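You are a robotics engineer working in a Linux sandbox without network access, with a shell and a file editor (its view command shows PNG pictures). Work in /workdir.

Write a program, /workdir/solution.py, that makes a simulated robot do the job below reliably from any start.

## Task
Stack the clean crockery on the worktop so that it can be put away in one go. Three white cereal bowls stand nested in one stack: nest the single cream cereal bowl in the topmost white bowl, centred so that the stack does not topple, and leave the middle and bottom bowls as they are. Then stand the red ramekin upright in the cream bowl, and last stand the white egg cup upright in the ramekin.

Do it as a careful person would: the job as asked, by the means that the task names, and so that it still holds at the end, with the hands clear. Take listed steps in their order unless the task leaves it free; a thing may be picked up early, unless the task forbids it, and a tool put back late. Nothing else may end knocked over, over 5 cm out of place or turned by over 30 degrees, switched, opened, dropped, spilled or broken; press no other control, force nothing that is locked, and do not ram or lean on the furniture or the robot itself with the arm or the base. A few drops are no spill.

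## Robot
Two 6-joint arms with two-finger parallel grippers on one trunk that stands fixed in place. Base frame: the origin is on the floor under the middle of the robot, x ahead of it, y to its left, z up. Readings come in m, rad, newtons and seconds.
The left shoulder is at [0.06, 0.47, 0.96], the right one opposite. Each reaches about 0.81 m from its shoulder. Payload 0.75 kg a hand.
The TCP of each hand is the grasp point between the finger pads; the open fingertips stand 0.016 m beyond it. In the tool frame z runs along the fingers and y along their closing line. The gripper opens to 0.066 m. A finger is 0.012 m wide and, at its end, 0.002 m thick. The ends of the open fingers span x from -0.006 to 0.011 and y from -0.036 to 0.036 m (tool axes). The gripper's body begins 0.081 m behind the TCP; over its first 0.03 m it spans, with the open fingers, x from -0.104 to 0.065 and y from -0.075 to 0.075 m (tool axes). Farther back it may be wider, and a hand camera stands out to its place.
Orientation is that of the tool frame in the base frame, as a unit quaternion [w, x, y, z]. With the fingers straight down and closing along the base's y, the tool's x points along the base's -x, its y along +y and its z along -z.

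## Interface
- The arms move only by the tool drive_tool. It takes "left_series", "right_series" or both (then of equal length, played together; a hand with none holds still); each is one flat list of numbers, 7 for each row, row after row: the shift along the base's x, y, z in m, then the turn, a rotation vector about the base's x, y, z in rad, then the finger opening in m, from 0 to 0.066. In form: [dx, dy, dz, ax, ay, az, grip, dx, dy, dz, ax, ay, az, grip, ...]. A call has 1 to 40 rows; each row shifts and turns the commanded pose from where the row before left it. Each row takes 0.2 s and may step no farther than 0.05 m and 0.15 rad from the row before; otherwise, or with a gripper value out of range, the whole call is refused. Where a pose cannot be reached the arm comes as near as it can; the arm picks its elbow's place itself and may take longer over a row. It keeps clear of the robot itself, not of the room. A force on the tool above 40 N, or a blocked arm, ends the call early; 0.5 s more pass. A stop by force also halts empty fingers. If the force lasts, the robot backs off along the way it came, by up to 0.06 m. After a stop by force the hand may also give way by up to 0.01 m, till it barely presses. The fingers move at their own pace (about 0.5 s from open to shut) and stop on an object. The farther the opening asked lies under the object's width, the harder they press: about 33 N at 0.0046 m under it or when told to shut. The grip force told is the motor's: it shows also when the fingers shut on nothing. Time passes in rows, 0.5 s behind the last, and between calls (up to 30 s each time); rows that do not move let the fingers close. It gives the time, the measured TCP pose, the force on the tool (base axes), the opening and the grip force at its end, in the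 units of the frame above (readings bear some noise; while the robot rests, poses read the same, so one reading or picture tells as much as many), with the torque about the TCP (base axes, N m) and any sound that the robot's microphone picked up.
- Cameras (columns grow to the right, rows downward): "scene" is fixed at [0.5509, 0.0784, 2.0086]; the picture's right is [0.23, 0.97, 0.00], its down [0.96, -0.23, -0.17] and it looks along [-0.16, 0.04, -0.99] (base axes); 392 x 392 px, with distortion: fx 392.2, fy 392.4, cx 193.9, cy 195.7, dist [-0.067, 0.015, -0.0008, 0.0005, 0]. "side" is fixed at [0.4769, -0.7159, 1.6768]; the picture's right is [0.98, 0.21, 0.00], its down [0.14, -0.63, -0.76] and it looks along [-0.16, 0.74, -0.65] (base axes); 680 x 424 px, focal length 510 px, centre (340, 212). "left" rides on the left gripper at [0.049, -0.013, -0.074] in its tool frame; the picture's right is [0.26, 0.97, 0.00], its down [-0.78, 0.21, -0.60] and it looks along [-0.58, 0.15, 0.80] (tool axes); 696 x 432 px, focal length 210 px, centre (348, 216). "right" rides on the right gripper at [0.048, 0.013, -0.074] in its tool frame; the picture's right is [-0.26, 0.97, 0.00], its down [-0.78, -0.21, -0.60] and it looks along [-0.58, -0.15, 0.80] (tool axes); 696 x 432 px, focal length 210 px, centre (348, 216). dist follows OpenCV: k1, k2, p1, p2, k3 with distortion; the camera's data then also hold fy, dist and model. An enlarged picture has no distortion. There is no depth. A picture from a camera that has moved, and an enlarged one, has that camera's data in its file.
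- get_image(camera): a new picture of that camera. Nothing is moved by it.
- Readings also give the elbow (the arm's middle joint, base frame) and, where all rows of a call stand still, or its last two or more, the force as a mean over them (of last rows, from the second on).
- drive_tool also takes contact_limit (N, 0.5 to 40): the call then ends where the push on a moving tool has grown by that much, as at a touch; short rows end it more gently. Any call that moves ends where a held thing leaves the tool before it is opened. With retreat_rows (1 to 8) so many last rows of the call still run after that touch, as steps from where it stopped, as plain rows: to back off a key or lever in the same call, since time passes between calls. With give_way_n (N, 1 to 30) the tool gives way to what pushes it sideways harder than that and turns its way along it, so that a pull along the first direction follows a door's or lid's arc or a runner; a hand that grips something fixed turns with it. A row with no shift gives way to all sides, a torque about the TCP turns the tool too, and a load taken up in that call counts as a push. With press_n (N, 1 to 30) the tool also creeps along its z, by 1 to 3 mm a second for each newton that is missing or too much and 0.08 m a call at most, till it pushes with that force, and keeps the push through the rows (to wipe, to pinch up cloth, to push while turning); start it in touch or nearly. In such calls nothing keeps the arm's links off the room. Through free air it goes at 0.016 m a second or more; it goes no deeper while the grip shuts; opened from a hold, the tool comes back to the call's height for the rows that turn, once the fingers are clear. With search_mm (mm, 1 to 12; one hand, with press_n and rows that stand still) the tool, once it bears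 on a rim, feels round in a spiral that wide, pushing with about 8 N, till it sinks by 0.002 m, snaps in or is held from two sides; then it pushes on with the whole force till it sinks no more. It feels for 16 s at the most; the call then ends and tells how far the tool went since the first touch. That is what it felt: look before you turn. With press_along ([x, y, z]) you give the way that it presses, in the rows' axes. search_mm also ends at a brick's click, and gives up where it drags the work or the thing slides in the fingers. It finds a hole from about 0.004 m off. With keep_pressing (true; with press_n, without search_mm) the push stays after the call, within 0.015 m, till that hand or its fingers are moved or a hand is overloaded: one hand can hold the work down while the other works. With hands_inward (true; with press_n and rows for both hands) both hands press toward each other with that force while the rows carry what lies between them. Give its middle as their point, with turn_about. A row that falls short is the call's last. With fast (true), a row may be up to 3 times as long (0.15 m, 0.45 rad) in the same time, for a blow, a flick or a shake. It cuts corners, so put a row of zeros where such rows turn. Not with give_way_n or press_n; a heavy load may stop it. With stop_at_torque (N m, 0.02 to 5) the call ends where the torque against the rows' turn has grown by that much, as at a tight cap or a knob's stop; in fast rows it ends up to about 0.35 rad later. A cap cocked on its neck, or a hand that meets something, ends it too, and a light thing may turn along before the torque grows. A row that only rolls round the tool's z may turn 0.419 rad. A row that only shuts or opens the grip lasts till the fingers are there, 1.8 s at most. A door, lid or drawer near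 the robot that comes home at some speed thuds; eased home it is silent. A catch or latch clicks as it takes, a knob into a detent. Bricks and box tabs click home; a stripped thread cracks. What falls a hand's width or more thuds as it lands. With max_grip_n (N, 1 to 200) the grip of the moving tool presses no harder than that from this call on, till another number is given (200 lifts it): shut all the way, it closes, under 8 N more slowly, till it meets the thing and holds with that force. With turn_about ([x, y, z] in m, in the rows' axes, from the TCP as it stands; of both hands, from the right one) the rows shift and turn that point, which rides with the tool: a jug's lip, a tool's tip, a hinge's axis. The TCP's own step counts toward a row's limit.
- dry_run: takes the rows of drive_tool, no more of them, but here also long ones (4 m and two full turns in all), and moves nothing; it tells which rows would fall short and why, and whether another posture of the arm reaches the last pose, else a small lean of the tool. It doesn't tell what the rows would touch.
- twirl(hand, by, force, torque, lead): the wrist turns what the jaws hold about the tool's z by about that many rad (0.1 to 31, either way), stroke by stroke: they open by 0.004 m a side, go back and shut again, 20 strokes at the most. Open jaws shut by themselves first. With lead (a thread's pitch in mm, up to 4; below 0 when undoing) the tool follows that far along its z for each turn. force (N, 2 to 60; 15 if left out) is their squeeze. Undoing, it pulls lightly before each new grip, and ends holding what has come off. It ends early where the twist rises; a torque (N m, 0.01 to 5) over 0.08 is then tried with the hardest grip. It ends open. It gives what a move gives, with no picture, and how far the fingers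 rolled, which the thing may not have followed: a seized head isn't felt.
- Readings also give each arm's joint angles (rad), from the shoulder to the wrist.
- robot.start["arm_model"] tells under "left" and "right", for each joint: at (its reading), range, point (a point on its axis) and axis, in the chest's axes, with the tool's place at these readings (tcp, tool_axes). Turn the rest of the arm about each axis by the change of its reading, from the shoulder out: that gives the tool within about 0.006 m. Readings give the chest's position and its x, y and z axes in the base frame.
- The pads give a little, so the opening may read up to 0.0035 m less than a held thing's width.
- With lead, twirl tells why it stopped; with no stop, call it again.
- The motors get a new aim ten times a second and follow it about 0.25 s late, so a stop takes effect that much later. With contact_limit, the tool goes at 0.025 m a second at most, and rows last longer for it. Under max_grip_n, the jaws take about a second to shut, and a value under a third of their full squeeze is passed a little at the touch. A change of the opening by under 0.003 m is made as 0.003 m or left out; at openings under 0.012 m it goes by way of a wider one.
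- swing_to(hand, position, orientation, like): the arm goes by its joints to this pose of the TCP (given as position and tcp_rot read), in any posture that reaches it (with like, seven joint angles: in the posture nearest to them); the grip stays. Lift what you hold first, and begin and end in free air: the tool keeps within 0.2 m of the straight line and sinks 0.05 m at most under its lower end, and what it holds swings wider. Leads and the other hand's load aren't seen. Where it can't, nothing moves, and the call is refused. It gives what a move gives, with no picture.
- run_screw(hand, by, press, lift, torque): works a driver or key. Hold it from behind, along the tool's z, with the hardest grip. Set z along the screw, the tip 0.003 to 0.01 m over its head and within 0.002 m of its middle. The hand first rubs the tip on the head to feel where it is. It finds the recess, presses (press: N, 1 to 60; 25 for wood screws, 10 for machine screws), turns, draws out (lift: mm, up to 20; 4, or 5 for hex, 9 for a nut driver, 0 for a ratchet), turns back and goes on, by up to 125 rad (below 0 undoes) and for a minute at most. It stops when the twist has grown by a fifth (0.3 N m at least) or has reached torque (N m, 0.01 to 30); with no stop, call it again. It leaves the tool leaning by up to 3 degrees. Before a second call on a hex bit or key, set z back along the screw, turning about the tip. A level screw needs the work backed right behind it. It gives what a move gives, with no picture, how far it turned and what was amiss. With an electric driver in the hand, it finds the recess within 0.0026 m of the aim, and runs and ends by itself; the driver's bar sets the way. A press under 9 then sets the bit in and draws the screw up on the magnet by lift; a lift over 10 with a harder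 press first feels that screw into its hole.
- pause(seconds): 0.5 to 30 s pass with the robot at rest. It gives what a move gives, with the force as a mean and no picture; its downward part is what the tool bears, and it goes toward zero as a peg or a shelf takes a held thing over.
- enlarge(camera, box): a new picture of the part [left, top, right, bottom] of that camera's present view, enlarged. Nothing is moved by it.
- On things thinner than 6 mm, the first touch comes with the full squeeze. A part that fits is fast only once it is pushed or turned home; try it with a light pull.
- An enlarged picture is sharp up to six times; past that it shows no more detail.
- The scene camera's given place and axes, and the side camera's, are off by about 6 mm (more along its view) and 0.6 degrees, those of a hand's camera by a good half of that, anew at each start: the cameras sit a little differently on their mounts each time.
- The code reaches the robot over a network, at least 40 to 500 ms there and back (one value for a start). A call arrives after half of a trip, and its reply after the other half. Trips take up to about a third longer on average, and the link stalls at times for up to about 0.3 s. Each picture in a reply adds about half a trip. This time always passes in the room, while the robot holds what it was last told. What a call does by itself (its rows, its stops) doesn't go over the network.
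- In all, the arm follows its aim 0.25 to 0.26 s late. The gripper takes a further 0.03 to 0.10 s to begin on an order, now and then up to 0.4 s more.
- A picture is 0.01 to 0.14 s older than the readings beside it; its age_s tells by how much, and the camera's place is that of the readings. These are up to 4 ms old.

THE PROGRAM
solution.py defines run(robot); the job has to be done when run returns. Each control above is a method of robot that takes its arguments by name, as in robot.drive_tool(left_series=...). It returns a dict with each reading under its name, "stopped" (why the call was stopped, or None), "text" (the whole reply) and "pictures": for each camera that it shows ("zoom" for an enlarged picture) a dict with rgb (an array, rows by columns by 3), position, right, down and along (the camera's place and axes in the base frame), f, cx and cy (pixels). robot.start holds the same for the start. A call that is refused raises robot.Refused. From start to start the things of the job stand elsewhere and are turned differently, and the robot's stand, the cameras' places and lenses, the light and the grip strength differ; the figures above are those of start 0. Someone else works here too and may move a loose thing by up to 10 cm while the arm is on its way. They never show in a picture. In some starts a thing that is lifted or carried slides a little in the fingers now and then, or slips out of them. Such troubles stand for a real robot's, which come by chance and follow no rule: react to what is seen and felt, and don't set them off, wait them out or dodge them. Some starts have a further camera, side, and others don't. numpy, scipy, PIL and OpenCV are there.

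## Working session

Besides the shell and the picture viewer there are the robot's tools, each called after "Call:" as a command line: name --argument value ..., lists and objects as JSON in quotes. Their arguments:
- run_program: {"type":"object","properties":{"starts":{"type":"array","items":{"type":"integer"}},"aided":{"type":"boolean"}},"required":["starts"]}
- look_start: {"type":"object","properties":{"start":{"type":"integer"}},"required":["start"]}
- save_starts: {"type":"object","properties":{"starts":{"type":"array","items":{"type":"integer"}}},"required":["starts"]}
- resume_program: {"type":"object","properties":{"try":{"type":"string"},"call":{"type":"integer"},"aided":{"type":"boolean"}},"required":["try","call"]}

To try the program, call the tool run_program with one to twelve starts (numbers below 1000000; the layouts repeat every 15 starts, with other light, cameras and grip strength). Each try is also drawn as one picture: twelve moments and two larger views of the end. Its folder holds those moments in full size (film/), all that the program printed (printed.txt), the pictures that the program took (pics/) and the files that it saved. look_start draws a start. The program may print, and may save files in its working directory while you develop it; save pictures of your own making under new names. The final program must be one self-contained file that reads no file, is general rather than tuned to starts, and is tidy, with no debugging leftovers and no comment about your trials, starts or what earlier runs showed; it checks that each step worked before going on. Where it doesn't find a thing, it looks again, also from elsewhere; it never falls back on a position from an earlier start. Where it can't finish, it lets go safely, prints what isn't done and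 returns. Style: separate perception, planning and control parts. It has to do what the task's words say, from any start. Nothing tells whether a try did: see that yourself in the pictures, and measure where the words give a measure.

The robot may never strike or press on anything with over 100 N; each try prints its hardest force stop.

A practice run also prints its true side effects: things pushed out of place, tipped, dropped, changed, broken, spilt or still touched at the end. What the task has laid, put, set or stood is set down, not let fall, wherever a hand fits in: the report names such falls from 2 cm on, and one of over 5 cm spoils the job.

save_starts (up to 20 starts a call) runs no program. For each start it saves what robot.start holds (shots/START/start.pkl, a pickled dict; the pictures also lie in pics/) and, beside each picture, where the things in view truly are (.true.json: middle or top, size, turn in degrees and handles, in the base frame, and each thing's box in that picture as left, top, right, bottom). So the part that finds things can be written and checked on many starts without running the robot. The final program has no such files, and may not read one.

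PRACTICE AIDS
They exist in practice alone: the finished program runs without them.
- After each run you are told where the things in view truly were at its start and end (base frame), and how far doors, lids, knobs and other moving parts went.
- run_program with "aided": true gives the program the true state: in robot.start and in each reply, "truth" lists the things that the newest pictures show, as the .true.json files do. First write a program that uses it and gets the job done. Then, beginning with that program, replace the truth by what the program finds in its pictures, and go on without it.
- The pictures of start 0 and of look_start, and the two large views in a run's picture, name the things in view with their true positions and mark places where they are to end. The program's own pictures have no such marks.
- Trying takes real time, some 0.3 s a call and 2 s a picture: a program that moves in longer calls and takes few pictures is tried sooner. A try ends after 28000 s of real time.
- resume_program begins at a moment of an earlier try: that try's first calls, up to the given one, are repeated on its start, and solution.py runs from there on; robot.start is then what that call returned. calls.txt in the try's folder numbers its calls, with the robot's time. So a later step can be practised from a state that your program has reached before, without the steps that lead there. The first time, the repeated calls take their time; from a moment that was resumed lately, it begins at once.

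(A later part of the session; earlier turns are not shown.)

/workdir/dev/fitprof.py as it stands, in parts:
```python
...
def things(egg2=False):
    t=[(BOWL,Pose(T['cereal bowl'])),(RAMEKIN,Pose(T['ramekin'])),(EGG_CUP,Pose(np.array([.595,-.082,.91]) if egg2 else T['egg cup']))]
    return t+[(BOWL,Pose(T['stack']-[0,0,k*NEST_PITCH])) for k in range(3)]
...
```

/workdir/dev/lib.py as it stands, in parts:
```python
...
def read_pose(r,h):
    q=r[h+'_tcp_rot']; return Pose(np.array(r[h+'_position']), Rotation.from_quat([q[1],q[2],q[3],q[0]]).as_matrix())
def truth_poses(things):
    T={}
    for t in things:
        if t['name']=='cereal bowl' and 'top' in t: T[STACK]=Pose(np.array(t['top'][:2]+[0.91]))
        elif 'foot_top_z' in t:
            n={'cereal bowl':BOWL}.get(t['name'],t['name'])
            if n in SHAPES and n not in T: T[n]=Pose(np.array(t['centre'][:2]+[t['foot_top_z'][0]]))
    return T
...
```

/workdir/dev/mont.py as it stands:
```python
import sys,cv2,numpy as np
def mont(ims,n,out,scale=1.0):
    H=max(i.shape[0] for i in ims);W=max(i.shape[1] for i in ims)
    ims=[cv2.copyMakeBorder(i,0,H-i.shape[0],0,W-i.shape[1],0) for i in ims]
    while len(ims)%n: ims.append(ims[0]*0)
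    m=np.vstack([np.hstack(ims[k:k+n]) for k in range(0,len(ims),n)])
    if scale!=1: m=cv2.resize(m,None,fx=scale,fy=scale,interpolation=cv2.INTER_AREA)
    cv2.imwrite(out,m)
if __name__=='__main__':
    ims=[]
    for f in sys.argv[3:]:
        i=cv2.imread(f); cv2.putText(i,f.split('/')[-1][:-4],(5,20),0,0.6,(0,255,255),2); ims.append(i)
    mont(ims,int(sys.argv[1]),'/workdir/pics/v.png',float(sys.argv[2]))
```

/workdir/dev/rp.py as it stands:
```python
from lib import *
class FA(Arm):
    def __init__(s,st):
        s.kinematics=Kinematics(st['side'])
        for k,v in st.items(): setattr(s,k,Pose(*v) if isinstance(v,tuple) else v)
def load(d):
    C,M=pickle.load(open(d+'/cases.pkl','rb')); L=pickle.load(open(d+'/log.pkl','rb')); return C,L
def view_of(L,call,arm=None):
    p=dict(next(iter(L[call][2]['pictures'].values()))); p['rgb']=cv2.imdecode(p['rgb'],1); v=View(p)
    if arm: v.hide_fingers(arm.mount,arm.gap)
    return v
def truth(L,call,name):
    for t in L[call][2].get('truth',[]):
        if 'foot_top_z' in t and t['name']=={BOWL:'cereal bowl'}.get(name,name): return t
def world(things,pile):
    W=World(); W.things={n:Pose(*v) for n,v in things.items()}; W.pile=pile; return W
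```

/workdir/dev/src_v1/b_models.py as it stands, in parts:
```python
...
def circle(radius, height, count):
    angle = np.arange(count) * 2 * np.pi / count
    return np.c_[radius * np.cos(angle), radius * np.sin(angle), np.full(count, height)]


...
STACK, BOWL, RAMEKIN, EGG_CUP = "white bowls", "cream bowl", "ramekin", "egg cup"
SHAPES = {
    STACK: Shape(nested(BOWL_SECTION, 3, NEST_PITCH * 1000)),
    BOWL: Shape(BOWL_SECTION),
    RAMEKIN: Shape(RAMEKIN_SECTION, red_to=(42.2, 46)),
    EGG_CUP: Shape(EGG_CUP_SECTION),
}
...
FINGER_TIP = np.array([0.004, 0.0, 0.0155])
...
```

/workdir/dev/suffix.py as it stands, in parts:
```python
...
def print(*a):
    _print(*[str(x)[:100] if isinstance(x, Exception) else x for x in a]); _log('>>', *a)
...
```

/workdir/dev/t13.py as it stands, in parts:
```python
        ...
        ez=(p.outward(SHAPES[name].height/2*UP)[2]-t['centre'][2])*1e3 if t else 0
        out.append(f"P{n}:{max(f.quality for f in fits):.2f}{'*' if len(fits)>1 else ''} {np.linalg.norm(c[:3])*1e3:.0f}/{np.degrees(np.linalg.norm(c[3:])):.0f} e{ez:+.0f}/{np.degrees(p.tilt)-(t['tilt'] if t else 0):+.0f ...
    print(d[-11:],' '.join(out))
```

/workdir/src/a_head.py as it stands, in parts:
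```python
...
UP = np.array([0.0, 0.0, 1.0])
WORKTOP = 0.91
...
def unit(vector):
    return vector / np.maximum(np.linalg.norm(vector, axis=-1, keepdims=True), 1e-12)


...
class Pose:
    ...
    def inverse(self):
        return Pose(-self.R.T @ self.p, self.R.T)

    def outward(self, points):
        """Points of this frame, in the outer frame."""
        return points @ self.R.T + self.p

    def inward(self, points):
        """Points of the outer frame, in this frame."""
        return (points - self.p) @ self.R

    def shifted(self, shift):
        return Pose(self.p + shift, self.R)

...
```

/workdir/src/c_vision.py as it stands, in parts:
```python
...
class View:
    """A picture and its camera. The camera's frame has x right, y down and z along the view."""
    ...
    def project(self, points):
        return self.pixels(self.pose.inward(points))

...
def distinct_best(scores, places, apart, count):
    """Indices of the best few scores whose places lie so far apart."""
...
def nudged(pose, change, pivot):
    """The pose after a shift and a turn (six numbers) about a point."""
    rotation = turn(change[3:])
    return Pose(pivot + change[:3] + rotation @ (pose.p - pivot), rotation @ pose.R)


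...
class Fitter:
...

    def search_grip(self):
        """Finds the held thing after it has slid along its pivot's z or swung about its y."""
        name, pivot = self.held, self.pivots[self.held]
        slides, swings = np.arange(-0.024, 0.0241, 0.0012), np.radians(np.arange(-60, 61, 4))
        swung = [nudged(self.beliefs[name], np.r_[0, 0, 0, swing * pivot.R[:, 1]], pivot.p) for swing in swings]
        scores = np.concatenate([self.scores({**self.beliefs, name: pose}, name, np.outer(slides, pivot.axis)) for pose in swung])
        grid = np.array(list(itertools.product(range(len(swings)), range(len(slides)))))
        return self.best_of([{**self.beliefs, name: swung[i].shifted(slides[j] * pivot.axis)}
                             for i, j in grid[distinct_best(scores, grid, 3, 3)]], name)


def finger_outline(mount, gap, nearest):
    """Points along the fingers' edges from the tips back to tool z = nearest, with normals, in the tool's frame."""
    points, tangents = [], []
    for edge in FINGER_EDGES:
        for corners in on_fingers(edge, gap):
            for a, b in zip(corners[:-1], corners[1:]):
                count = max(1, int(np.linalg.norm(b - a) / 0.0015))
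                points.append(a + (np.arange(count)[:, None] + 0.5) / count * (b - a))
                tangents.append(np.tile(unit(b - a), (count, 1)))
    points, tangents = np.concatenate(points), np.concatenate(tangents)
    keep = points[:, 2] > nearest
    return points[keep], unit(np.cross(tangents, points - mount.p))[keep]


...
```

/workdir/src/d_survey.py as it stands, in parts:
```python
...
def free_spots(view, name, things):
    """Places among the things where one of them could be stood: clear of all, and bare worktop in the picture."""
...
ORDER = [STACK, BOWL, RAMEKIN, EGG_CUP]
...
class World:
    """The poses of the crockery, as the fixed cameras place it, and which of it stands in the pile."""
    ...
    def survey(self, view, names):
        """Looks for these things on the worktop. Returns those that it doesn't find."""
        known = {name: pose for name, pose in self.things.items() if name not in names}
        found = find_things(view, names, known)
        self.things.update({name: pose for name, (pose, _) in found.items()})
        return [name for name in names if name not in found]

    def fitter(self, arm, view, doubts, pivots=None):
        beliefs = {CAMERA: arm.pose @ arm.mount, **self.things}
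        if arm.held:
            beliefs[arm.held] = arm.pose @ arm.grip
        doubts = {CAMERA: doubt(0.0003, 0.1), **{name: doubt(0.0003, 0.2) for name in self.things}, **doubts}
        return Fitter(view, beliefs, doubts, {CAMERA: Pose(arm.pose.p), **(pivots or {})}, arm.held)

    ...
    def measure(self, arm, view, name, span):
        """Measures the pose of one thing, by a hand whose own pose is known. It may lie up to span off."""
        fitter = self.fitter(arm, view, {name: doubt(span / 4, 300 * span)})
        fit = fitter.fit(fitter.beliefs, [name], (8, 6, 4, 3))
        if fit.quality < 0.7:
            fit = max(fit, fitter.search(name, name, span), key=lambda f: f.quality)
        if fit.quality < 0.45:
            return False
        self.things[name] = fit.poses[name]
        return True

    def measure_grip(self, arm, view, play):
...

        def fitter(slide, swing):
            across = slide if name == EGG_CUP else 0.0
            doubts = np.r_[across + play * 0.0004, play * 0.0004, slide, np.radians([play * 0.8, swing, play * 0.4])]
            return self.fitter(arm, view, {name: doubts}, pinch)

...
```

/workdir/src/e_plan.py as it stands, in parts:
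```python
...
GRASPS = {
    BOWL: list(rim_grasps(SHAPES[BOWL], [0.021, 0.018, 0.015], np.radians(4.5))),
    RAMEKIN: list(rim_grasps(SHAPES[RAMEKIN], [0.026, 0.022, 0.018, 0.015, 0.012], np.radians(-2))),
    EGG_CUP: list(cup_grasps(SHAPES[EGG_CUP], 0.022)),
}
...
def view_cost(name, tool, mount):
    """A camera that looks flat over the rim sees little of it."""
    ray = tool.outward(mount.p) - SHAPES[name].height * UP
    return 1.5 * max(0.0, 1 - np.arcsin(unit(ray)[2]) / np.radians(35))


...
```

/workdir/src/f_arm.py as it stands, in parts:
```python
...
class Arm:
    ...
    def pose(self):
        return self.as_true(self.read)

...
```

```bash
cd /workdir && ls runs/008_start29 | head -60; grep -n "P[5-9] \|P1[0-9] \|>>" runs/008_start29/dev.txt | head -50 | cut -c1-260; cd dev; python3 t13.py ../runs/008_start29 ../runs/007_start13 ../runs/007_start11
```

```text
calls.txt
cases.pkl
dev.txt
f002_loc.jpg
f003_loc.jpg
f004_loc.jpg
f005_loc.jpg
f006_meas.jpg
f007_meas.jpg
f008_loc.jpg
f008_meas.jpg
f009_loc.jpg
f009_meas.jpg
f010_loc.jpg
f010_meas.jpg
f011_loc.jpg
f011_meas.jpg
f012_loc.jpg
f012_meas.jpg
f013_loc.jpg
f013_meas.jpg
f014_loc.jpg
f014_meas.jpg
f019_loc.jpg
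f024_loc.jpg
f029_loc.jpg
f034_loc.jpg
f039_loc.jpg
f044_loc.jpg
f049_loc.jpg
f054_loc.jpg
f059_loc.jpg
f064_loc.jpg
f069_loc.jpg
f074_loc.jpg
f079_loc.jpg
film
film.png
log.pkl
pics
printed.txt
solution.py
6:>> t16 PICK cream bowl left cost 4.2 depth 15 skew -40
14:P5 locate True cream 0.98/160 fits 1 offset [  9.7 -15.7  -1.7] change [ 0.2 -0.8  0.9] twist [4.8 1.2 0.7] 
16:P6 measure True cream 0.99/134 fits 1 centre [526.6 127.2 943.6] tilt 1.1 slid [-0.7 -0.5 -0.1] [-0.6  0.9 -0.2] depth 14.3 TRUE [511. 136. 944.] tilt 1
19:P7 measure True cream 0.99/120 fits 1 centre [527.4 129.8 978. ] tilt 4.1 slid [ 0.1 -0.4 -0.5] [3.4 0.9 3. ] depth 14.6 TRUE [513. 140. 978.] tilt 4
22:P8 measure True cream 0.89/97 fits 2 centre [ 368.9 -136.7 1091.9] tilt 7.8 slid [-1.4 -1.7 -4.5] [ 5.9 -0.6  4.4] depth 16.3 TRUE [ 358. -127. 1085.] tilt 6
23:P8 locate True white 0.87/49 fits 3 offset [ 10.4 -14.6  -3. ] change [ 0.7  1.2 -1.4] twist [4.9 1.5 0.7] 
26:P9 measure True cream 0.91/100 fits 1 centre [ 370.2 -142.2 1071.2] tilt 0.3 slid [-0.2 -0.1  0.1] [0.1 0.1 0.1] depth 16.1 TRUE [ 357. -136. 1066.] tilt 2
27:P9 locate True white 0.94/72 fits 1 offset [  9.2 -15.5  -3.8] change [-1.2 -0.9 -0.7] twist [5.3 1.7 0.6] 
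29:P10 measure True cream 0.91/95 fits 1 centre [ 369.3 -142.9 1042.4] tilt 0.2 slid [-0.  -0.  -0.1] [0.1 0.1 0.1] depth 16.1 TRUE [ 356. -136. 1038.] tilt 2
30:P10 locate True white 0.98/78 fits 1 offset [  8.2 -15.7  -3.8] change [-1.  -0.2  0. ] twist [5.4 1.6 0.6] 
33:P11 measure True cream 0.89/94 fits 1 centre [ 368.9 -142.9 1030.4] tilt 0.3 slid [-0.  -0.1  0. ] [0.1 0.1 0.1] depth 16.0 TRUE [ 356. -136. 1027.] tilt 3
34:P11 locate True white 0.98/90 fits 1 offset [  7.6 -15.3  -3.6] change [-0.6  0.4  0.2] twist [5.4 1.5 0.6] 
40:P12 measure True cream 0.88/98 fits 1 centre [ 370.1 -145.6 1024.3] tilt 2.6 slid [-1.   0.5  1.5] [-1.9  0.5 -1.2] depth 14.5 TRUE [ 357. -137. 1022.] tilt 4
41:P12 locate True white 0.92/98 fits 1 offset [  7.  -15.2  -3.7] change [-0.6  0.2 -0.1] twist [5.4 1.4 0.5] 
44:P13 locate True white 0.98/80 fits 1 offset [  6.9 -14.2  -4. ] change [-0.2  1.  -0.3] twist [5.4 1.  0.5] 
45:P13 measure True cream 0.93/89 fits 1 centre [ 369.8 -146.5 1023.7] tilt 3.1 off seat [ 1.1 -5.7  6.3] TRUE [ 356. -137. 1021.] tilt 4
47:P14 locate True white 0.97/47 fits 1 offset [  7.6 -14.   -4. ] change [ 0.8  0.1 -0. ] twist [5.5 1.  0.6] 
48:P14 measure True cream 0.95/62 fits 1 centre [ 370.3 -148.8 1022.3] tilt 4.2 off seat [ 1.9 -8.6  5. ] TRUE [ 356. -137. 1021.] tilt 4
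49:>> Setback: the cream bowl doesn't stand in the pile as it should
51:P15 survey missing ['cream bowl', 'ramekin'] {'egg c': [591.0, -278.0]} ['TRUE [ 356. -137. 1021.] tilt 4', 'TRUE [ 394. -265.  933.] tilt 0', 'TRUE [ 573. -260.  941.] tilt 0']
52:P16 survey missing ['cream bowl'] {'ramek': [393.0, -262.0]} ['TRUE [ 356. -137. 1021.] tilt 4', 'TRUE [ 394. -265.  933.] tilt 0']
55:P17 survey missing ['cream bowl'] {} ['TRUE [ 356. -137. 1021.] tilt 4']
56:P18 survey missing ['cream bowl'] {} ['TRUE [ 356. -137. 1021.] tilt 4']
58:P19 locate False white 0.00/0 fits 3 offset [0. 0. 0.] change [0. 0. 0.] twist [0. 0. 0.] 
59:>> Setback: the cream bowl can't be found
71:>> Setback: the cream bowl can't be found
82:>> Setback: the cream bowl can't be found
94:>> Setback: the cream bowl can't be found
105:>> Setback: the cream bowl can't be found
116:>> Setback: the cream bowl can't be found
128:>> Setback: the cream bowl can't be found
141:>> Setback: the cream bowl can't be found
153:>> Setback: the cream bowl can't be found
166:>> Setback: the cream bowl can't be found
178:>> Setback: the cream bowl can't be found
191:>> Setback: the cream bowl can't be found
204:>> Setback: the cream bowl can't be found
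207:>> Not done: cream bowl, ramekin, egg cup not on the pile.
208:>> end t365 calls 185 pictures 79 cpu 56
008_start29 
  cream P6:0.93 1/1 e-0/+0| P7:0.94 0/4 e+0/-0| P8:0.36* 0/0 e-107/-2| P9:0.36* 0/0 e+26/+6| P10:0.33* 0/0 e+33/-2| P11:0.34* 0/0 e+15/-3| P12:0.57* 16/4 e-7/+4|
007_start13 
  cream P5:0.73* 2/0 e-0/+0| P6:0.76* 3/3 e-2/-2| P7:0.61* 1/0 e-3/+1| P8:0.68* 0/0 e-2/+1| P9:0.77* 0/0 e-2/+1| P10:0.77 0/0 e-2/+1| P11:0.77* 0/0 e-2/+1| 
  ramek P18:0.87 2/1 e-0/+0| P19:0.82 1/1 e-0/+0| P20:0.85 1/0 e+0/+1| P21:0.86 0/0 e-3/+0| P22:0.86 0/0 e-2/+1| P23:0.88 0/0 e-2/+0| P24:0.84 0/0 e-1/-1| P25:0.84 0/0 e-1/-1| 
  egg c P32:0.94 1/0 e-0/+0| P33:0.94 0/0 e-1/-0| P34:0.77 0/0 e+1/+1| P35:0.79 0/0 e-1/-0| P36:0.88 0/0 e-2/-1| P37:0.86 0/0 e-1/-1| P38:0.84 0/0 e-0/-1| P39:0.78* 0/0 e-1/+0|
007_start11 
  cream P8:0.93 2/1 e-0/+0| P9:0.93* 1/4 e-0/-1| P10:0.88 0/0 e+2/+0| P11:0.89 0/0 e-0/-1| P12:0.90 0/0 e+0/-1| P13:0.90 0/0 e-1/-2| P14:0.90 0/0 e-0/-1| 
  ramek P22:0.76* 2/1 e-0/-1| P23:0.76* 0/0 e-0/+0| P24:0.77 0/1 e-2/-0| P25:0.76 0/0 e+0/+1| P26:0.77* 1/1 e+1/-0| P27:0.70* 1/1 e+2/+0| P28:0.59* 0/0 e+3/+0| 
  egg c P36:0.92 1/0 e-0/+0| P37:0.92 0/0 e-0/-0| P38:0.88 0/0 e-2/-1| P39:0.86 0/0 e-1/-1| P40:0.83 0/0 e-1/-1| P41:0.77 0/0 e+0/-1| P42:0.76 0/0 e+1/-1| P43:0.76 0/0 e+1/-1|
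```

```bash
cd /workdir && python3 dev/mont.py 2 1 $(ls runs/008_start29/f00[5-9]_meas.jpg runs/008_start29/f01[0-1]_meas.jpg)
```

```text
(no output)
```

View /workdir/pics/v.png

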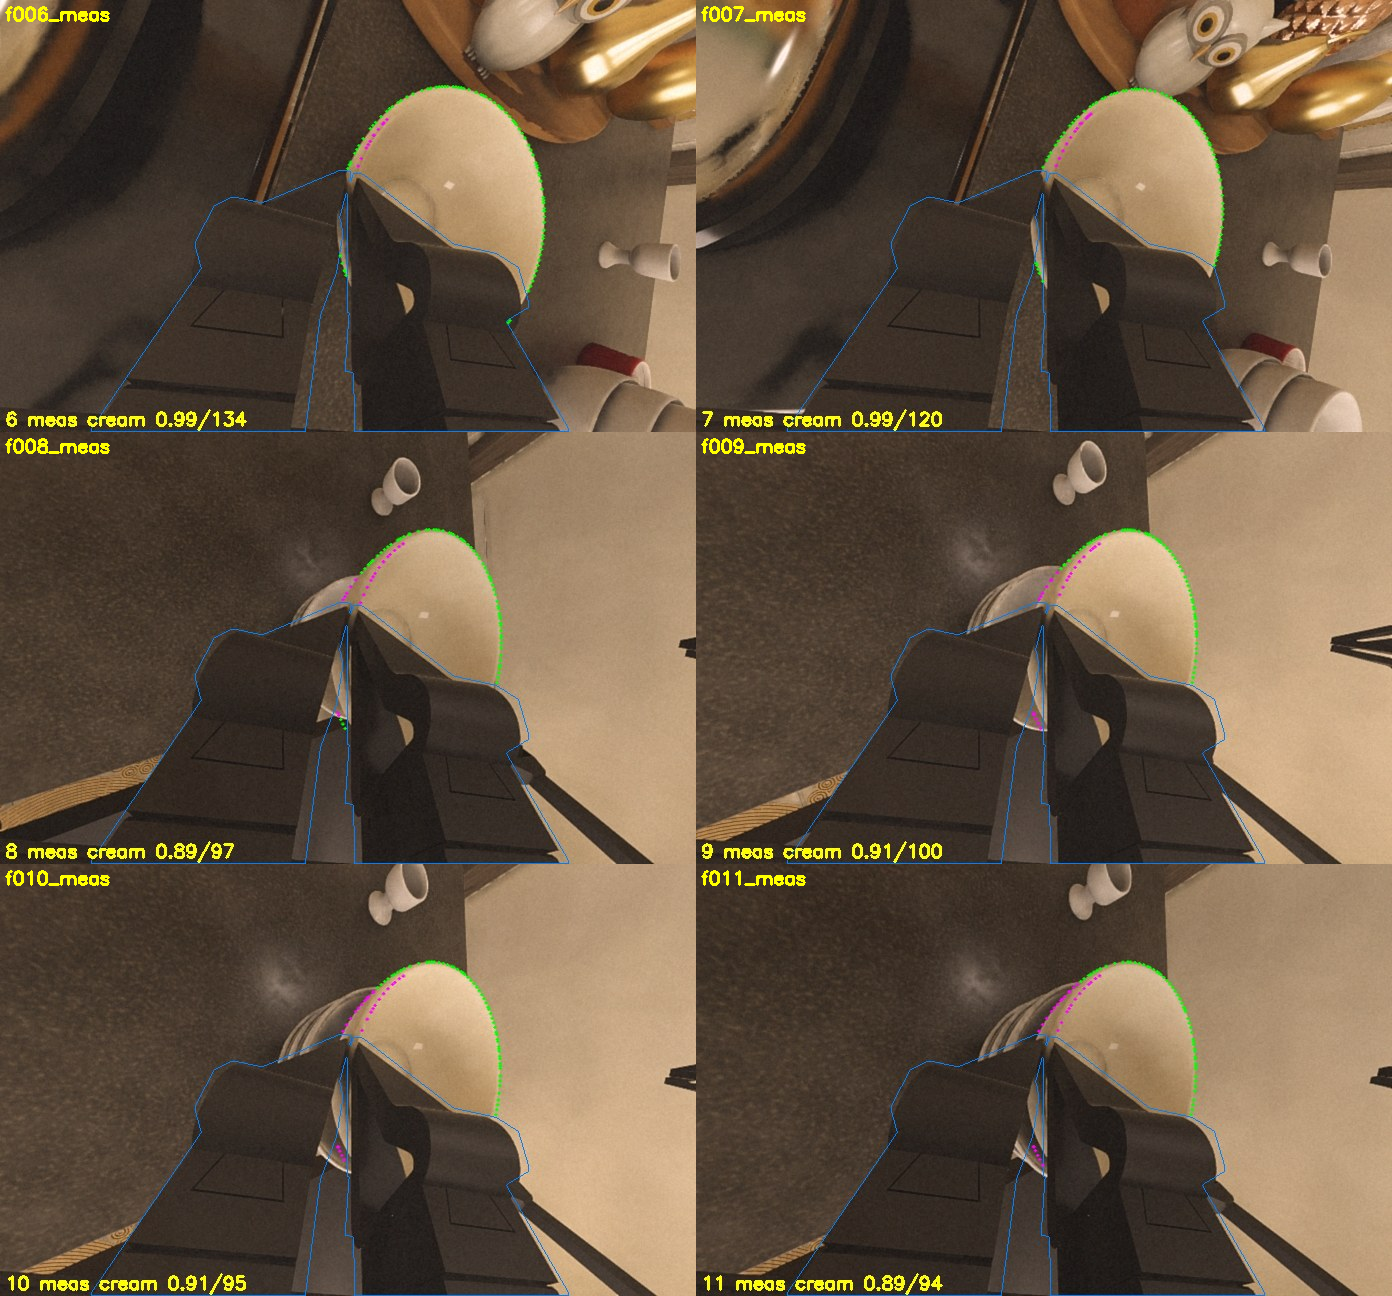

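```bash
cd /workdir && python3 - <<'E'
import re
s=open('src/c_vision.py').read()
a=s.index('    def search_grip(self):'); b=s.index('def finger_outline')
s=s[:a]+'''    def search_grip(self):
        """Finds the held thing after it has slid along its pivot's z, drooped about its x or swung about its y."""
        name, pivot = self.held, self.pivots[self.held]
        slides = np.arange(-0.021, 0.0211, 0.0012)
        turns = np.radians(list(itertools.product(range(-12, 13, 4), range(-40, 41, 5), [0])))
        turned = [nudged(self.beliefs[name], np.r_[0, 0, 0, pivot.R @ vector], pivot.p) for vector in turns]
        scores = np.concatenate([self.scores({**self.beliefs, name: pose}, name, np.outer(slides, pivot.axis)) for pose in turned])
        starts = [pose.shifted(slide * pivot.axis) for pose in turned for slide in slides]
        places = np.array([[*vector[:2] * 0.04, slide] for vector in turns for slide in slides])
        scores -= 0.02 * np.sum((places / [0.008, 0.02, 0.015]) ** 2, axis=1)
        fits = [self.fit({**self.beliefs, name: starts[k]}, [name], (7, 5, 4, 3)) for k in distinct_best(scores, places, 0.005, 4)]
        return max(fits, key=lambda fit: fit.quality)


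'''+s[b:]
open('src/c_vision.py','w').write(s)
s=open('src/d_survey.py').read()
a=s.index('        def fitter(slide, swing):'); b=s.index('        if fit.quality < 0.45:\n            return False\n        self.things[name] = fit.poses[name]\n        arm.grip')
s=s[:a]+'''        def fitter(slide, droop, swing):
            across = slide if name == EGG_CUP else 0.0
            doubts = np.r_[across + play * 0.0004, play * 0.0004, slide, np.radians([droop, swing, play * 0.4])]
            return self.fitter(arm, view, {name: doubts}, pinch)

        close = fitter(0.0015, play * 1.0, 2.0)
        fit = close.fit(close.beliefs, [name], (3 + 2 * play, 6, 4, 3))
        if fit.quality < 0.76:
            wide = fitter(0.01, 8.0, 15.0).search_grip()
            fit = wide if wide.quality > fit.quality + 0.03 else fit
'''+s[b:]
open('src/d_survey.py','w').write(s)
s=open('dev/t13.py').read()
s=s.replace('''{np.degrees(np.linalg.norm(c[3:])):.0f} e{ez''','''{np.degrees(np.linalg.norm(c[3:])):.0f} d{(SHAPES[name].height-arm.grip.inward(FINGER_TIP)[2])*1e3:.0f} e{ez''')
open('dev/t13.py','w').write(s)
E
cd dev; time python3 t13.py ../runs/008_start29 ../runs/007_start13 ../runs/007_start11; nproc
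```

```text
008_start29 
  cream P6:0.93 1/1 d14 e-0/-0| P7:0.93* 1/4 d14 e-0/+0| P8:0.88* 3/6 d11 e+3/+1| P9:0.87 0/0 d11 e+2/-1| P10:0.85 0/0 d11 e+1/-1| P11:0.83 0/0 d11 e-0/-2| P12:0.84 0/2 d11 e+0/-1|
007_start13 
  cream P5:0.71* 2/0 d15 e-0/+0| P6:0.50* 3/13 d17 e+1/+9| P7:0.64* 2/23 d19 e+6/+34| P8:0.47* 0/0 d19 e+35/+1| P9:0.50* 4/15 d15 e+2/+20| P10:0.61* 4/26 d12 e+11/+44| P11:0.39* 0/0 d12 e+6/+0| 
  ramek P18:0.87 2/1 d23 e-0/+0| P19:0.82 1/1 d23 e-0/+0| P20:0.86 1/0 d23 e+0/+1| P21:0.86 0/0 d22 e-3/+0| P22:0.86 0/0 d22 e-2/+1| P23:0.87 0/0 d22 e-2/+0| P24:0.84 0/0 d22 e-1/-1| P25:0.83 0/0 d23 e-1/-1| 
  egg c P32:0.94 1/0 d20 e-0/+0| P33:0.94 0/0 d20 e-1/-0| P34:0.76 0/0 d20 e+1/+1| P35:0.79 0/0 d20 e-1/-0| P36:0.88 0/0 d20 e-2/-1| P37:0.86 0/0 d20 e-1/-1| P38:0.84 0/0 d20 e-0/-1| P39:0.78* 0/0 d20 e-1/+0|
007_start11 
  cream P8:0.93 2/1 d14 e-0/+0| P9:0.93* 1/4 d13 e-0/-1| P10:0.88 0/0 d13 e+3/+0| P11:0.89 0/0 d13 e+0/-1| P12:0.90 0/0 d14 e+0/-1| P13:0.90 0/0 d14 e-1/-2| P14:0.90 0/0 d14 e-0/-1| 
  ramek P22:0.76 2/1 d14 e-0/-1| P23:0.76* 0/0 d14 e-0/+0| P24:0.78 0/0 d14 e-2/-0| P25:0.77 0/0 d14 e+0/+1| P26:0.75* 0/0 d14 e+2/+0| P27:0.73* 0/0 d14 e+2/+0| P28:0.61* 0/1 d14 e+3/+0| 
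  egg c P36:0.92 1/0 d16 e-0/+0| P37:0.92 0/0 d16 e-0/-0| P38:0.88 0/0 d16 e-2/-0| P39:0.86 0/0 d16 e-1/-1| P40:0.82 0/0 d16 e-1/-1| P41:0.76 0/0 d16 e+0/-1| P42:0.77 0/0 d16 e+1/-1| P43:0.76* 0/0 d16 e+1/-1|
2
real	0m31.032s
user	0m31.125s
sys	0m0.100s
```

```bash
cd /workdir && grep -n "P[4-9] \|P1[0-3] \|>>" runs/007_start13/dev.txt | head -30 | cut -c1-220; python3 dev/mont.py 2 1 $(ls runs/007_start13/f00[5-8]_meas.jpg runs/007_start11/f02[28]_meas.jpg)
```

```text
8:>> t20 PICK cream bowl right cost 5.6 depth 15 skew 40
13:P4 locate True cream 0.76/152 fits 5 offset [-7.9  4.2  1.9] change [ 0.4 -0.4  0.4] twist [-0.1 -2.   0.3] 
15:P5 measure True cream 0.80/111 fits 1 centre [511.5  62.5 944. ] tilt 0.1 slid [-1.4  1.2 -0.4] [ 0.1 -0.3 -0. ] depth 15.0 TRUE [516.  62. 944.] tilt 0
17:P6 measure True cream 0.89/96 fits 2 centre [508.7  61.3 971.9] tilt 4.6 slid [ 0.6  0.5 -0.4] [-2.8 -0.7  2.6] depth 14.8 TRUE [513.  61. 972.] tilt 5
19:P7 measure True cream 0.70/85 fits 4 centre [ 388.  -156.5 1103.6] tilt 0.5 slid [ 0.1 -0.1 -0.1] [-0.1 -0.   0.1] depth 14.8 TRUE [ 391. -154. 1105.] tilt 0
20:P7 locate True white 1.00/37 fits 1 offset [-12.2   5.5   2.2] change [-4.3  1.3  0.4] twist [ 0.1 -2.5  0.3] 
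22:P8 measure True cream 0.79/80 fits 1 centre [ 382.6 -161.4 1068.5] tilt 0.4 slid [ 0.1  0.  -0. ] [-0.  0.  0.] depth 14.8 TRUE [ 390. -161. 1069.] tilt 0
23:P8 locate True white 0.96/62 fits 1 offset [-11.6   5.7   2.3] change [0.6 0.2 0. ] twist [ 0.2 -2.5  0.3] 
25:P9 measure True cream 0.87/72 fits 1 centre [ 382.3 -160.2 1039.4] tilt 0.2 slid [ 0. -0.  0.] [-0.  0.  0.] depth 14.8 TRUE [ 390. -160. 1040.] tilt 0
26:P9 locate True white 0.95/82 fits 1 offset [-10.8   6.1   2.3] change [0.8 0.3 0. ] twist [ 0.3 -2.3  0.4] 
28:P10 measure True cream 0.87/73 fits 1 centre [ 383.1 -158.7 1026.1] tilt 0.1 slid [-0.   0.  -0.1] [-0. -0.  0.] depth 14.8 TRUE [ 389. -159. 1027.] tilt 0
29:P10 locate True white 0.97/86 fits 1 offset [-10.6   6.4   2.3] change [0.2 0.3 0. ] twist [ 0.3 -2.2  0.4] 
31:P11 measure True cream 0.85/67 fits 1 centre [ 383.7 -159.5 1019. ] tilt 0.1 slid [-0.1  0.   0.1] [ 0. -0.  0.] depth 14.9 TRUE [ 390. -161. 1020.] tilt 0
32:P11 locate True white 0.95/89 fits 1 offset [-10.6   6.8   2.3] change [-0.1  0.5 -0. ] twist [ 0.1 -2.2  0.4] 
35:P12 locate True white 0.98/58 fits 1 offset [-10.7   7.2   2.4] change [-0.   0.3  0.1] twist [ 0.3 -1.9  0.5] 
36:P12 measure True cream 0.98/125 fits 1 centre [ 382.9 -161.  1016.5] tilt 0.4 off seat [-0.9 -1.1 -0.9] TRUE [ 389. -162. 1018.] tilt 0
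38:P13 locate True white 0.98/18 fits 3 offset [-10.8   7.4   2.4] change [-0.1  0.2  0. ] twist [ 0.3 -1.9  0.5] 
39:P13 measure True cream 1.00/93 fits 1 centre [ 382.8 -161.  1016.9] tilt 0.6 off seat [-1.2 -1.2 -0.6] TRUE [ 389. -162. 1018.] tilt 0
45:>> t70 PICK ramekin right cost 1.1 depth 22 skew 0
85:>> t118 PICK egg cup right cost 0.4 depth 21 skew 20
122:>> Done: all is stacked.
123:>> end t160 calls 96 pictures 41 cpu 20
```

View /workdir/pics/v.png

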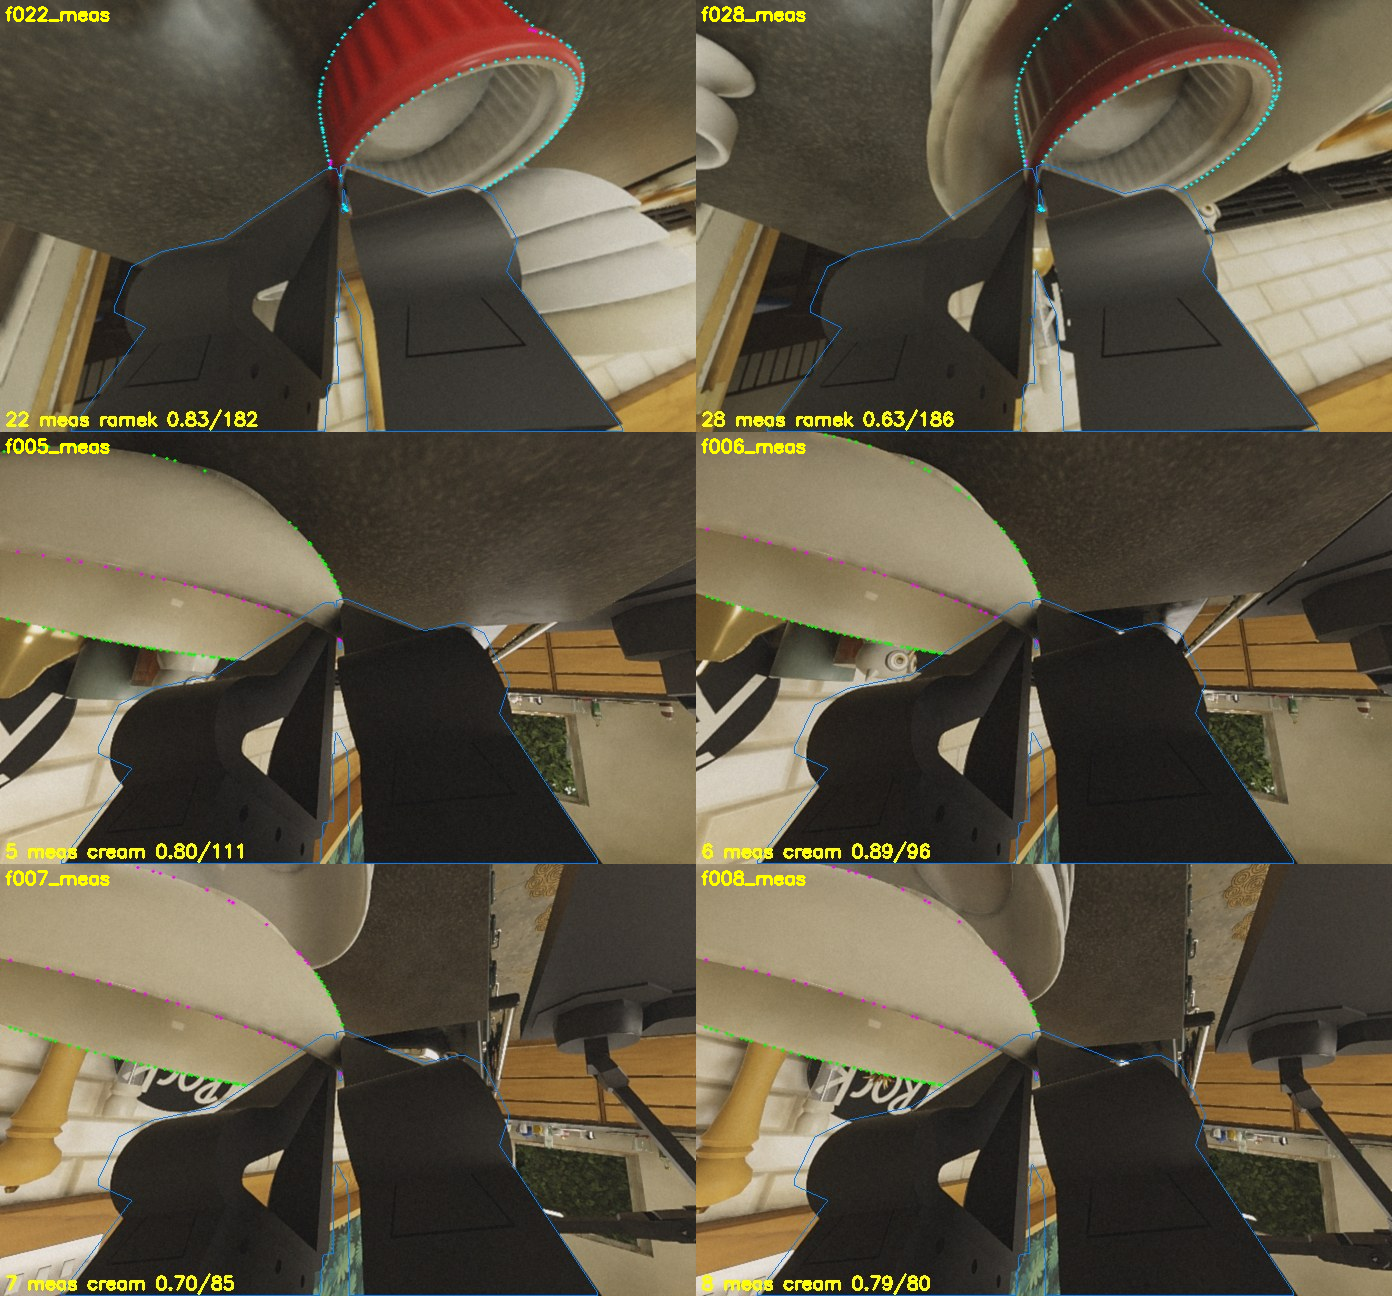

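```bash
cd /workdir && cat dev/t7.py; cd dev; python3 - <<'E'
from lib import *
r=pickle.load(open('../shots/0/start.pkl','rb'))
m=read_pose(r,'right').inverse()@View(r['pictures']['right']).pose
for name in (BOWL,RAMEKIN,EGG_CUP):
    out=[]
    for g in GRASPS[name]:
        d=(SHAPES[name].height - g.tool.outward(FINGER_TIP)[2]) * 1e3
        if g.opening==0.018 or (name!=EGG_CUP and abs(d-18)>1): continue
        ray = g.tool.outward(m.p) - SHAPES[name].height * UP
        out.append(f"{np.degrees(np.arcsin(-g.tool.R[:, 0] @ g.way)):.0f}:{np.degrees(np.arcsin(unit(ray)[2])):.0f}/{ray[2]*1e3:.0f}")
    print(name,' '.join(out))
E
```

```text
from lib import *
np.set_printoptions(precision=2)
class A:
    def __init__(s,h): s.side=h; s.kinematics=Kinematics(h); s.read=s.kinematics.rest_pose(0); s.mount=Pose(np.array([.049,-.013*s.kinematics.outward,-.074]))
    def as_read_many(s,p,R): return p,R
arms=[A('left'),A('right')]
for i in map(int,sys.argv[1:]) if len(sys.argv)>1 else range(15):
    T=truth_poses(json.load(open(f'/workdir/shots/{i}/pics/000_scene.true.json'))['things'])
    v=View(pickle.load(open(f'/workdir/shots/{i}/start.pkl','rb'))['pictures']['scene'])
    W=World(); W.survey(v,ORDER); S=dict(W.things); W.things=T
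    for n in (BOWL,RAMEKIN,EGG_CUP):
      for k in range(3):
        t0=time.time(); seat=W.seat(); spots=free_spots(v,n,S) if k==0 else []
        spots=[Pose(np.r_[(x.p+T[STACK].p-S[STACK].p)[:2],WORKTOP]) for x in spots]
        P=plan_step(arms,n,T,seat,spots)
        if P.arm:
            g=P.grasp; K=P.arm.kinematics; a=g.at(T[n]); arm=P.arm; arm.grip=g.loaded().inverse(); arm.grasp=g; r0=arm.read; arm.read=arm.pose=a
            e=plan_placing(arm,[P.seat],W.others(n)); arm.read=r0; b=e@arm.grip.inverse()
            tip=g.tool.outward(FINGER_TIP)
            room=clearance(b.outward(hand_skin(g.release)),W.others(n)); rp=clearance(a.outward(hand_skin(g.opening)),W.others(n))
            print(i,n[:5],P.arm.side[0],'cost %.1f depth %.0f skew %+.0f open %.0f at %+4.0f'%(P.cost,(SHAPES[n].height-tip[2])*1e3,np.degrees(np.arcsin(-g.tool.R[:,0]@g.way)),g.opening*1e3,np.degrees(np.arctan2(tip[1],tip[0]))),'span %.3f %.3f'%tuple(np.linalg.norm(K.wrist(x.p,x.R)) for x in(a,b)),'room %.0f %.0f lift %.0f'%(rp.min()*1e3,room.min()*1e3,(e.p-P.seat.p)[2]*1e3),len(spots),'%.1fs'%(time.time()-t0),'' if P.seat is seat else f'RELAY {P.seat.p[:2]}')
            T[n]=P.seat
            if P.seat is seat: break
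        else: print(i,n,'none',len(spots)); T[n]=seat; break
      W.pile.append(n)
cream bowl 50:1/2 40:8/18 30:15/32 20:21/45 10:26/56 0:30/65 -10:33/71 -20:35/74 -30:35/75 -40:34/72 -50:31/67 -50:40/73 -40:43/79 -30:45/81 -20:44/81 -10:42/78 0:38/71 10:33/63 20:27/52 30:20/39 40:12/24 50:4/8
ramekin 50:3/5 40:12/21 30:20/36 20:29/50 10:37/61 0:43/70 -10:49/76 -20:52/80 -30:53/80 -40:51/77 -50:46/72 -50:57/74 -40:63/79 -30:67/82 -20:65/81 -10:60/78 0:52/72 10:43/63 20:34/51 30:24/38 40:14/23 50:4/6
egg cup -55:58/71 -50:63/74 -45:68/76 -40:73/78 -35:78/79 -30:81/79 -25:80/79 -20:77/78 -15:72/76 -10:67/74 -5:61/71 0:56/67 5:50/63 10:45/58 15:39/53 20:34/48 25:29/41 30:23/35 35:18/28 40:14/21 45:9/14 50:4/6 55:-1/-1
```

```bash
cd /workdir && python3 - <<'E'
s=open('src/e_plan.py').read()
s=s.replace("    return 1.5 * max(0.0, 1 - np.arcsin(unit(ray)[2]) / np.radians(35))\n","    return 8 * max(0.0, 1 - np.arcsin(unit(ray)[2]) / np.radians(35)) ** 2\n")
open('src/e_plan.py','w').write(s)
E
cd dev; time python3 t7.py
```

```text
0 cream l cost 1.1 depth 18 skew +0 open 34 at +120 span 0.405 0.519 room 45 5 lift 0 6 0.3s 
0 ramek r cost 5.8 depth 18 skew +20 open 34 at  -67 span 0.403 0.576 room 25 5 lift 0 13 7.6s 
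0 egg c r cost 1.8 depth 18 skew -45 open 66 at  +10 span 0.463 0.519 room 36 6 lift 0 16 0.3s 
1 cream r cost 3.2 depth 18 skew +10 open 34 at -139 span 0.565 0.418 room 15 4 lift 0 0 0.5s 
1 ramek r cost 1.0 depth 22 skew +0 open 34 at +150 span 0.320 0.510 room 23 7 lift 0 2 0.3s 
1 egg c r cost 1.8 depth 19 skew -40 open 66 at  +50 span 0.420 0.432 room 29 6 lift 0 7 0.3s 
2 cream r cost 3.6 depth 18 skew -30 open 34 at  -97 span 0.553 0.393 room 24 2 lift 0 4 0.5s 
2 ramek r cost 1.3 depth 22 skew -0 open 34 at -100 span 0.460 0.523 room 23 7 lift 0 9 0.3s 
2 egg c r cost 1.8 depth 18 skew -45 open 66 at  +50 span 0.496 0.430 room 34 6 lift 0 14 0.2s 
3 cream l cost 1.1 depth 21 skew -20 open 34 at -178 span 0.544 0.454 room 40 42 lift 0 2 1.3s RELAY [0.44 0.05]
3 cream r cost 2.4 depth 18 skew -20 open 34 at  -98 span 0.538 0.515 room 43 3 lift 0 0 0.2s 
3 ramek r cost 6.4 depth 18 skew +20 open 34 at  -87 span 0.351 0.581 room 25 5 lift 0 8 7.9s 
3 egg c r cost 1.8 depth 18 skew -45 open 66 at  +30 span 0.484 0.524 room 36 6 lift 0 13 0.3s 
4 cream l cost 2.3 depth 18 skew +10 open 34 at  +99 span 0.385 0.552 room 44 4 lift 0 3 0.4s 
4 ramek r cost 1.3 depth 26 skew +0 open 34 at +170 span 0.317 0.528 room 19 5 lift 0 10 0.4s 
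4 egg c r cost 0.3 depth 21 skew +20 open 66 at  +20 span 0.473 0.509 room 39 6 lift 0 16 0.3s 
5 cream l cost 2.2 depth 18 skew +10 open 34 at  +99 span 0.454 0.549 room 44 4 lift 0 2 0.4s 
5 ramek r cost 4.4 depth 18 skew +20 open 34 at  -77 span 0.324 0.558 room 25 5 lift 0 9 0.8s 
5 egg c r cost 1.7 depth 18 skew -45 open 66 at  +50 span 0.509 0.494 room 36 6 lift 0 16 0.3s 
6 cream r cost 2.4 depth 18 skew -10 open 34 at -129 span 0.553 0.420 room 14 4 lift 0 0 0.3s 
6 ramek r cost 1.1 depth 22 skew +0 open 34 at -130 span 0.345 0.509 room 23 7 lift 0 0 0.3s 
6 egg c r cost 0.2 depth 21 skew +20 open 66 at  +10 span 0.415 0.488 room 36 6 lift 0 0 0.2s 
7 cream l cost 1.1 depth 18 skew +0 open 34 at +130 span 0.434 0.515 room 45 5 lift 0 1 0.2s 
7 ramek r cost 6.3 depth 18 skew +20 open 34 at  -67 span 0.350 0.582 room 25 5 lift 0 4 3.4s 
7 egg c r cost 4.6 depth 17 skew -50 open 66 at  +70 span 0.504 0.506 room 9 7 lift 0 11 0.2s 
8 cream l cost 0.9 depth 18 skew +0 open 34 at +120 span 0.466 0.480 room 45 5 lift 0 0 0.3s 
8 ramek r cost 8.7 depth 15 skew +30 open 34 at  -56 span 0.316 0.565 room 27 5 lift 4 7 7.3s 
8 egg c r cost 2.8 depth 18 skew -45 open 66 at  +30 span 0.437 0.533 room 18 6 lift 0 16 0.3s 
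9 cream r cost 1.4 depth 18 skew +0 open 34 at -120 span 0.545 0.376 room 42 5 lift 0 4 0.4s 
9 ramek r cost 1.0 depth 22 skew -0 open 34 at -120 span 0.309 0.465 room 23 7 lift 0 10 0.3s 
9 egg c r cost 1.0 depth 22 skew +5 open 66 at  -10 span 0.538 0.484 room 26 6 lift 0 15 0.3s 
10 cream l cost 4.9 depth 15 skew -40 open 34 at +147 span 0.484 0.553 room 39 5 lift 0 3 0.6s 
10 ramek r cost 1.3 depth 22 skew +0 open 34 at -130 span 0.358 0.518 room 23 7 lift 0 11 0.3s 
10 egg c r cost 0.2 depth 21 skew +20 open 66 at  +10 span 0.477 0.502 room 39 6 lift 0 16 0.3s 
11 cream l cost 4.8 depth 15 skew -40 open 34 at -147 span 0.441 0.552 room 39 5 lift 0 0 0.5s 
11 ramek r cost 11.4 depth 15 skew +30 open 34 at  -66 span 0.395 0.590 room 27 2 lift 0 4 4.4s 
11 egg c r cost 2.6 depth 17 skew -50 open 66 at  +50 span 0.425 0.539 room 24 7 lift 0 9 0.2s 
12 cream l cost 1.4 depth 18 skew +0 open 34 at +120 span 0.381 0.531 room 45 5 lift 0 1 0.3s 
12 ramek r cost 4.1 depth 18 skew +20 open 34 at  -67 span 0.329 0.552 room 25 5 lift 0 7 0.8s 
12 egg c r cost 1.5 depth 19 skew -40 open 66 at  +10 span 0.469 0.507 room 40 6 lift 0 16 0.3s 
13 cream l cost 6.4 depth 15 skew -40 open 34 at  +77 span 0.467 0.576 room 39 5 lift 0 0 0.6s 
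13 ramek r cost 1.1 depth 22 skew +0 open 34 at -130 span 0.346 0.499 room 23 7 lift 0 4 0.3s 
13 egg c r cost 0.2 depth 22 skew +15 open 66 at  +10 span 0.492 0.500 room 39 6 lift 0 9 0.2s 
14 cream l cost 4.3 depth 15 skew -40 open 34 at  +87 span 0.418 0.537 room 39 5 lift 0 3 0.5s 
14 ramek r cost 1.1 depth 22 skew +0 open 34 at  -90 span 0.416 0.515 room 23 7 lift 0 11 0.3s 
14 egg c r cost 0.3 depth 21 skew +20 open 66 at  +20 span 0.524 0.481 room 39 6 lift 0 16 0.2s 
real	1m17.305s
user	1m15.751s
sys	0m1.672s
```

```bash
cd /workdir && sed -i 's/    return 8 \* max(0.0, 1 - np.arcsin/    return 100 * SHAPES[name].radius * max(0.0, 1 - np.arcsin/' src/e_plan.py && cd dev && python3 - <<'E'
from lib import *
ims=[]
for i in range(15):
    T=truth_poses(json.load(open(f'/workdir/shots/{i}/pics/000_scene.true.json'))['things'])
    v=View(pickle.load(open(f'/workdir/shots/{i}/start.pkl','rb'))['pictures']['scene'])
    W=World(); W.survey(v,ORDER)
    print(i,{n[:5]:(p.p[:2]*100).round().astype(int).tolist() for n,p in T.items()})
    # rectified top view
    X,Y=np.meshgrid(np.arange(0.85,0.15,-0.0025),np.arange(0.5,-0.6,-0.0025),indexing='ij')
    u=v.project(np.stack([X,Y,0*X+WORKTOP],-1)).astype(np.float32)
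    im=cv2.remap(v.rgb,u,None,cv2.INTER_CUBIC).clip(0,255).astype(np.uint8)[:,:,::-1].copy()
    for s in free_spots(v,RAMEKIN,W.things): cv2.circle(im,(int((0.5-s.p[1])/.0025),int((0.85-s.p[0])/.0025)),2,(0,255,0),-1)
    cv2.putText(im,str(i),(5,20),0,0.6,(0,255,255),2); ims.append(im)
mont(ims,3,'/workdir/pics/v.png')
E
```

```text
0 {'cream': [43, 21], 'white': [39, 2], 'ramek': [35, -13], 'egg c': [58, -22]}
1 {'cream': [46, 3], 'white': [39, -16], 'ramek': [34, -38], 'egg c': [53, -27]}
2 {'cream': [47, 7], 'white': [44, -19], 'ramek': [48, -34], 'egg c': [62, -26]}
3 {'cream': [62, 14], 'white': [55, -13], 'ramek': [41, -31], 'egg c': [65, -31]}
4 {'cream': [38, 17], 'white': [35, -8], 'ramek': [32, -33], 'egg c': [52, -27]}
5 {'cream': [47, 17], 'white': [42, -3], 'ramek': [35, -27], 'egg c': [61, -16]}
6 {'cream': [50, -1], 'white': [44, -21], 'ramek': [38, -40], 'egg c': [49, -39]}
7 {'cream': [50, 26], 'white': [39, 3], 'ramek': [33, -20], 'egg c': [51, -3]}
8 {'cream': [52, 26], 'white': [35, 7], 'ramek': [32, -20], 'egg c': [44, -7]}
9 {'cream': [41, 5], 'white': [39, -26], 'ramek': [33, -42], 'egg c': [55, -33]}
10 {'cream': [43, 13], 'white': [39, -13], 'ramek': [38, -34], 'egg c': [56, -39]}
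11 {'cream': [59, 23], 'white': [53, -3], 'ramek': [43, -18], 'egg c': [56, -25]}
12 {'cream': [41, 23], 'white': [39, -2], 'ramek': [33, -23], 'egg c': [55, -18]}
13 {'cream': [52, 6], 'white': [39, -16], 'ramek': [36, -31], 'egg c': [54, -32]}
14 {'cream': [51, 14], 'white': [36, -13], 'ramek': [39, -26], 'egg c': [57, -26]}
```

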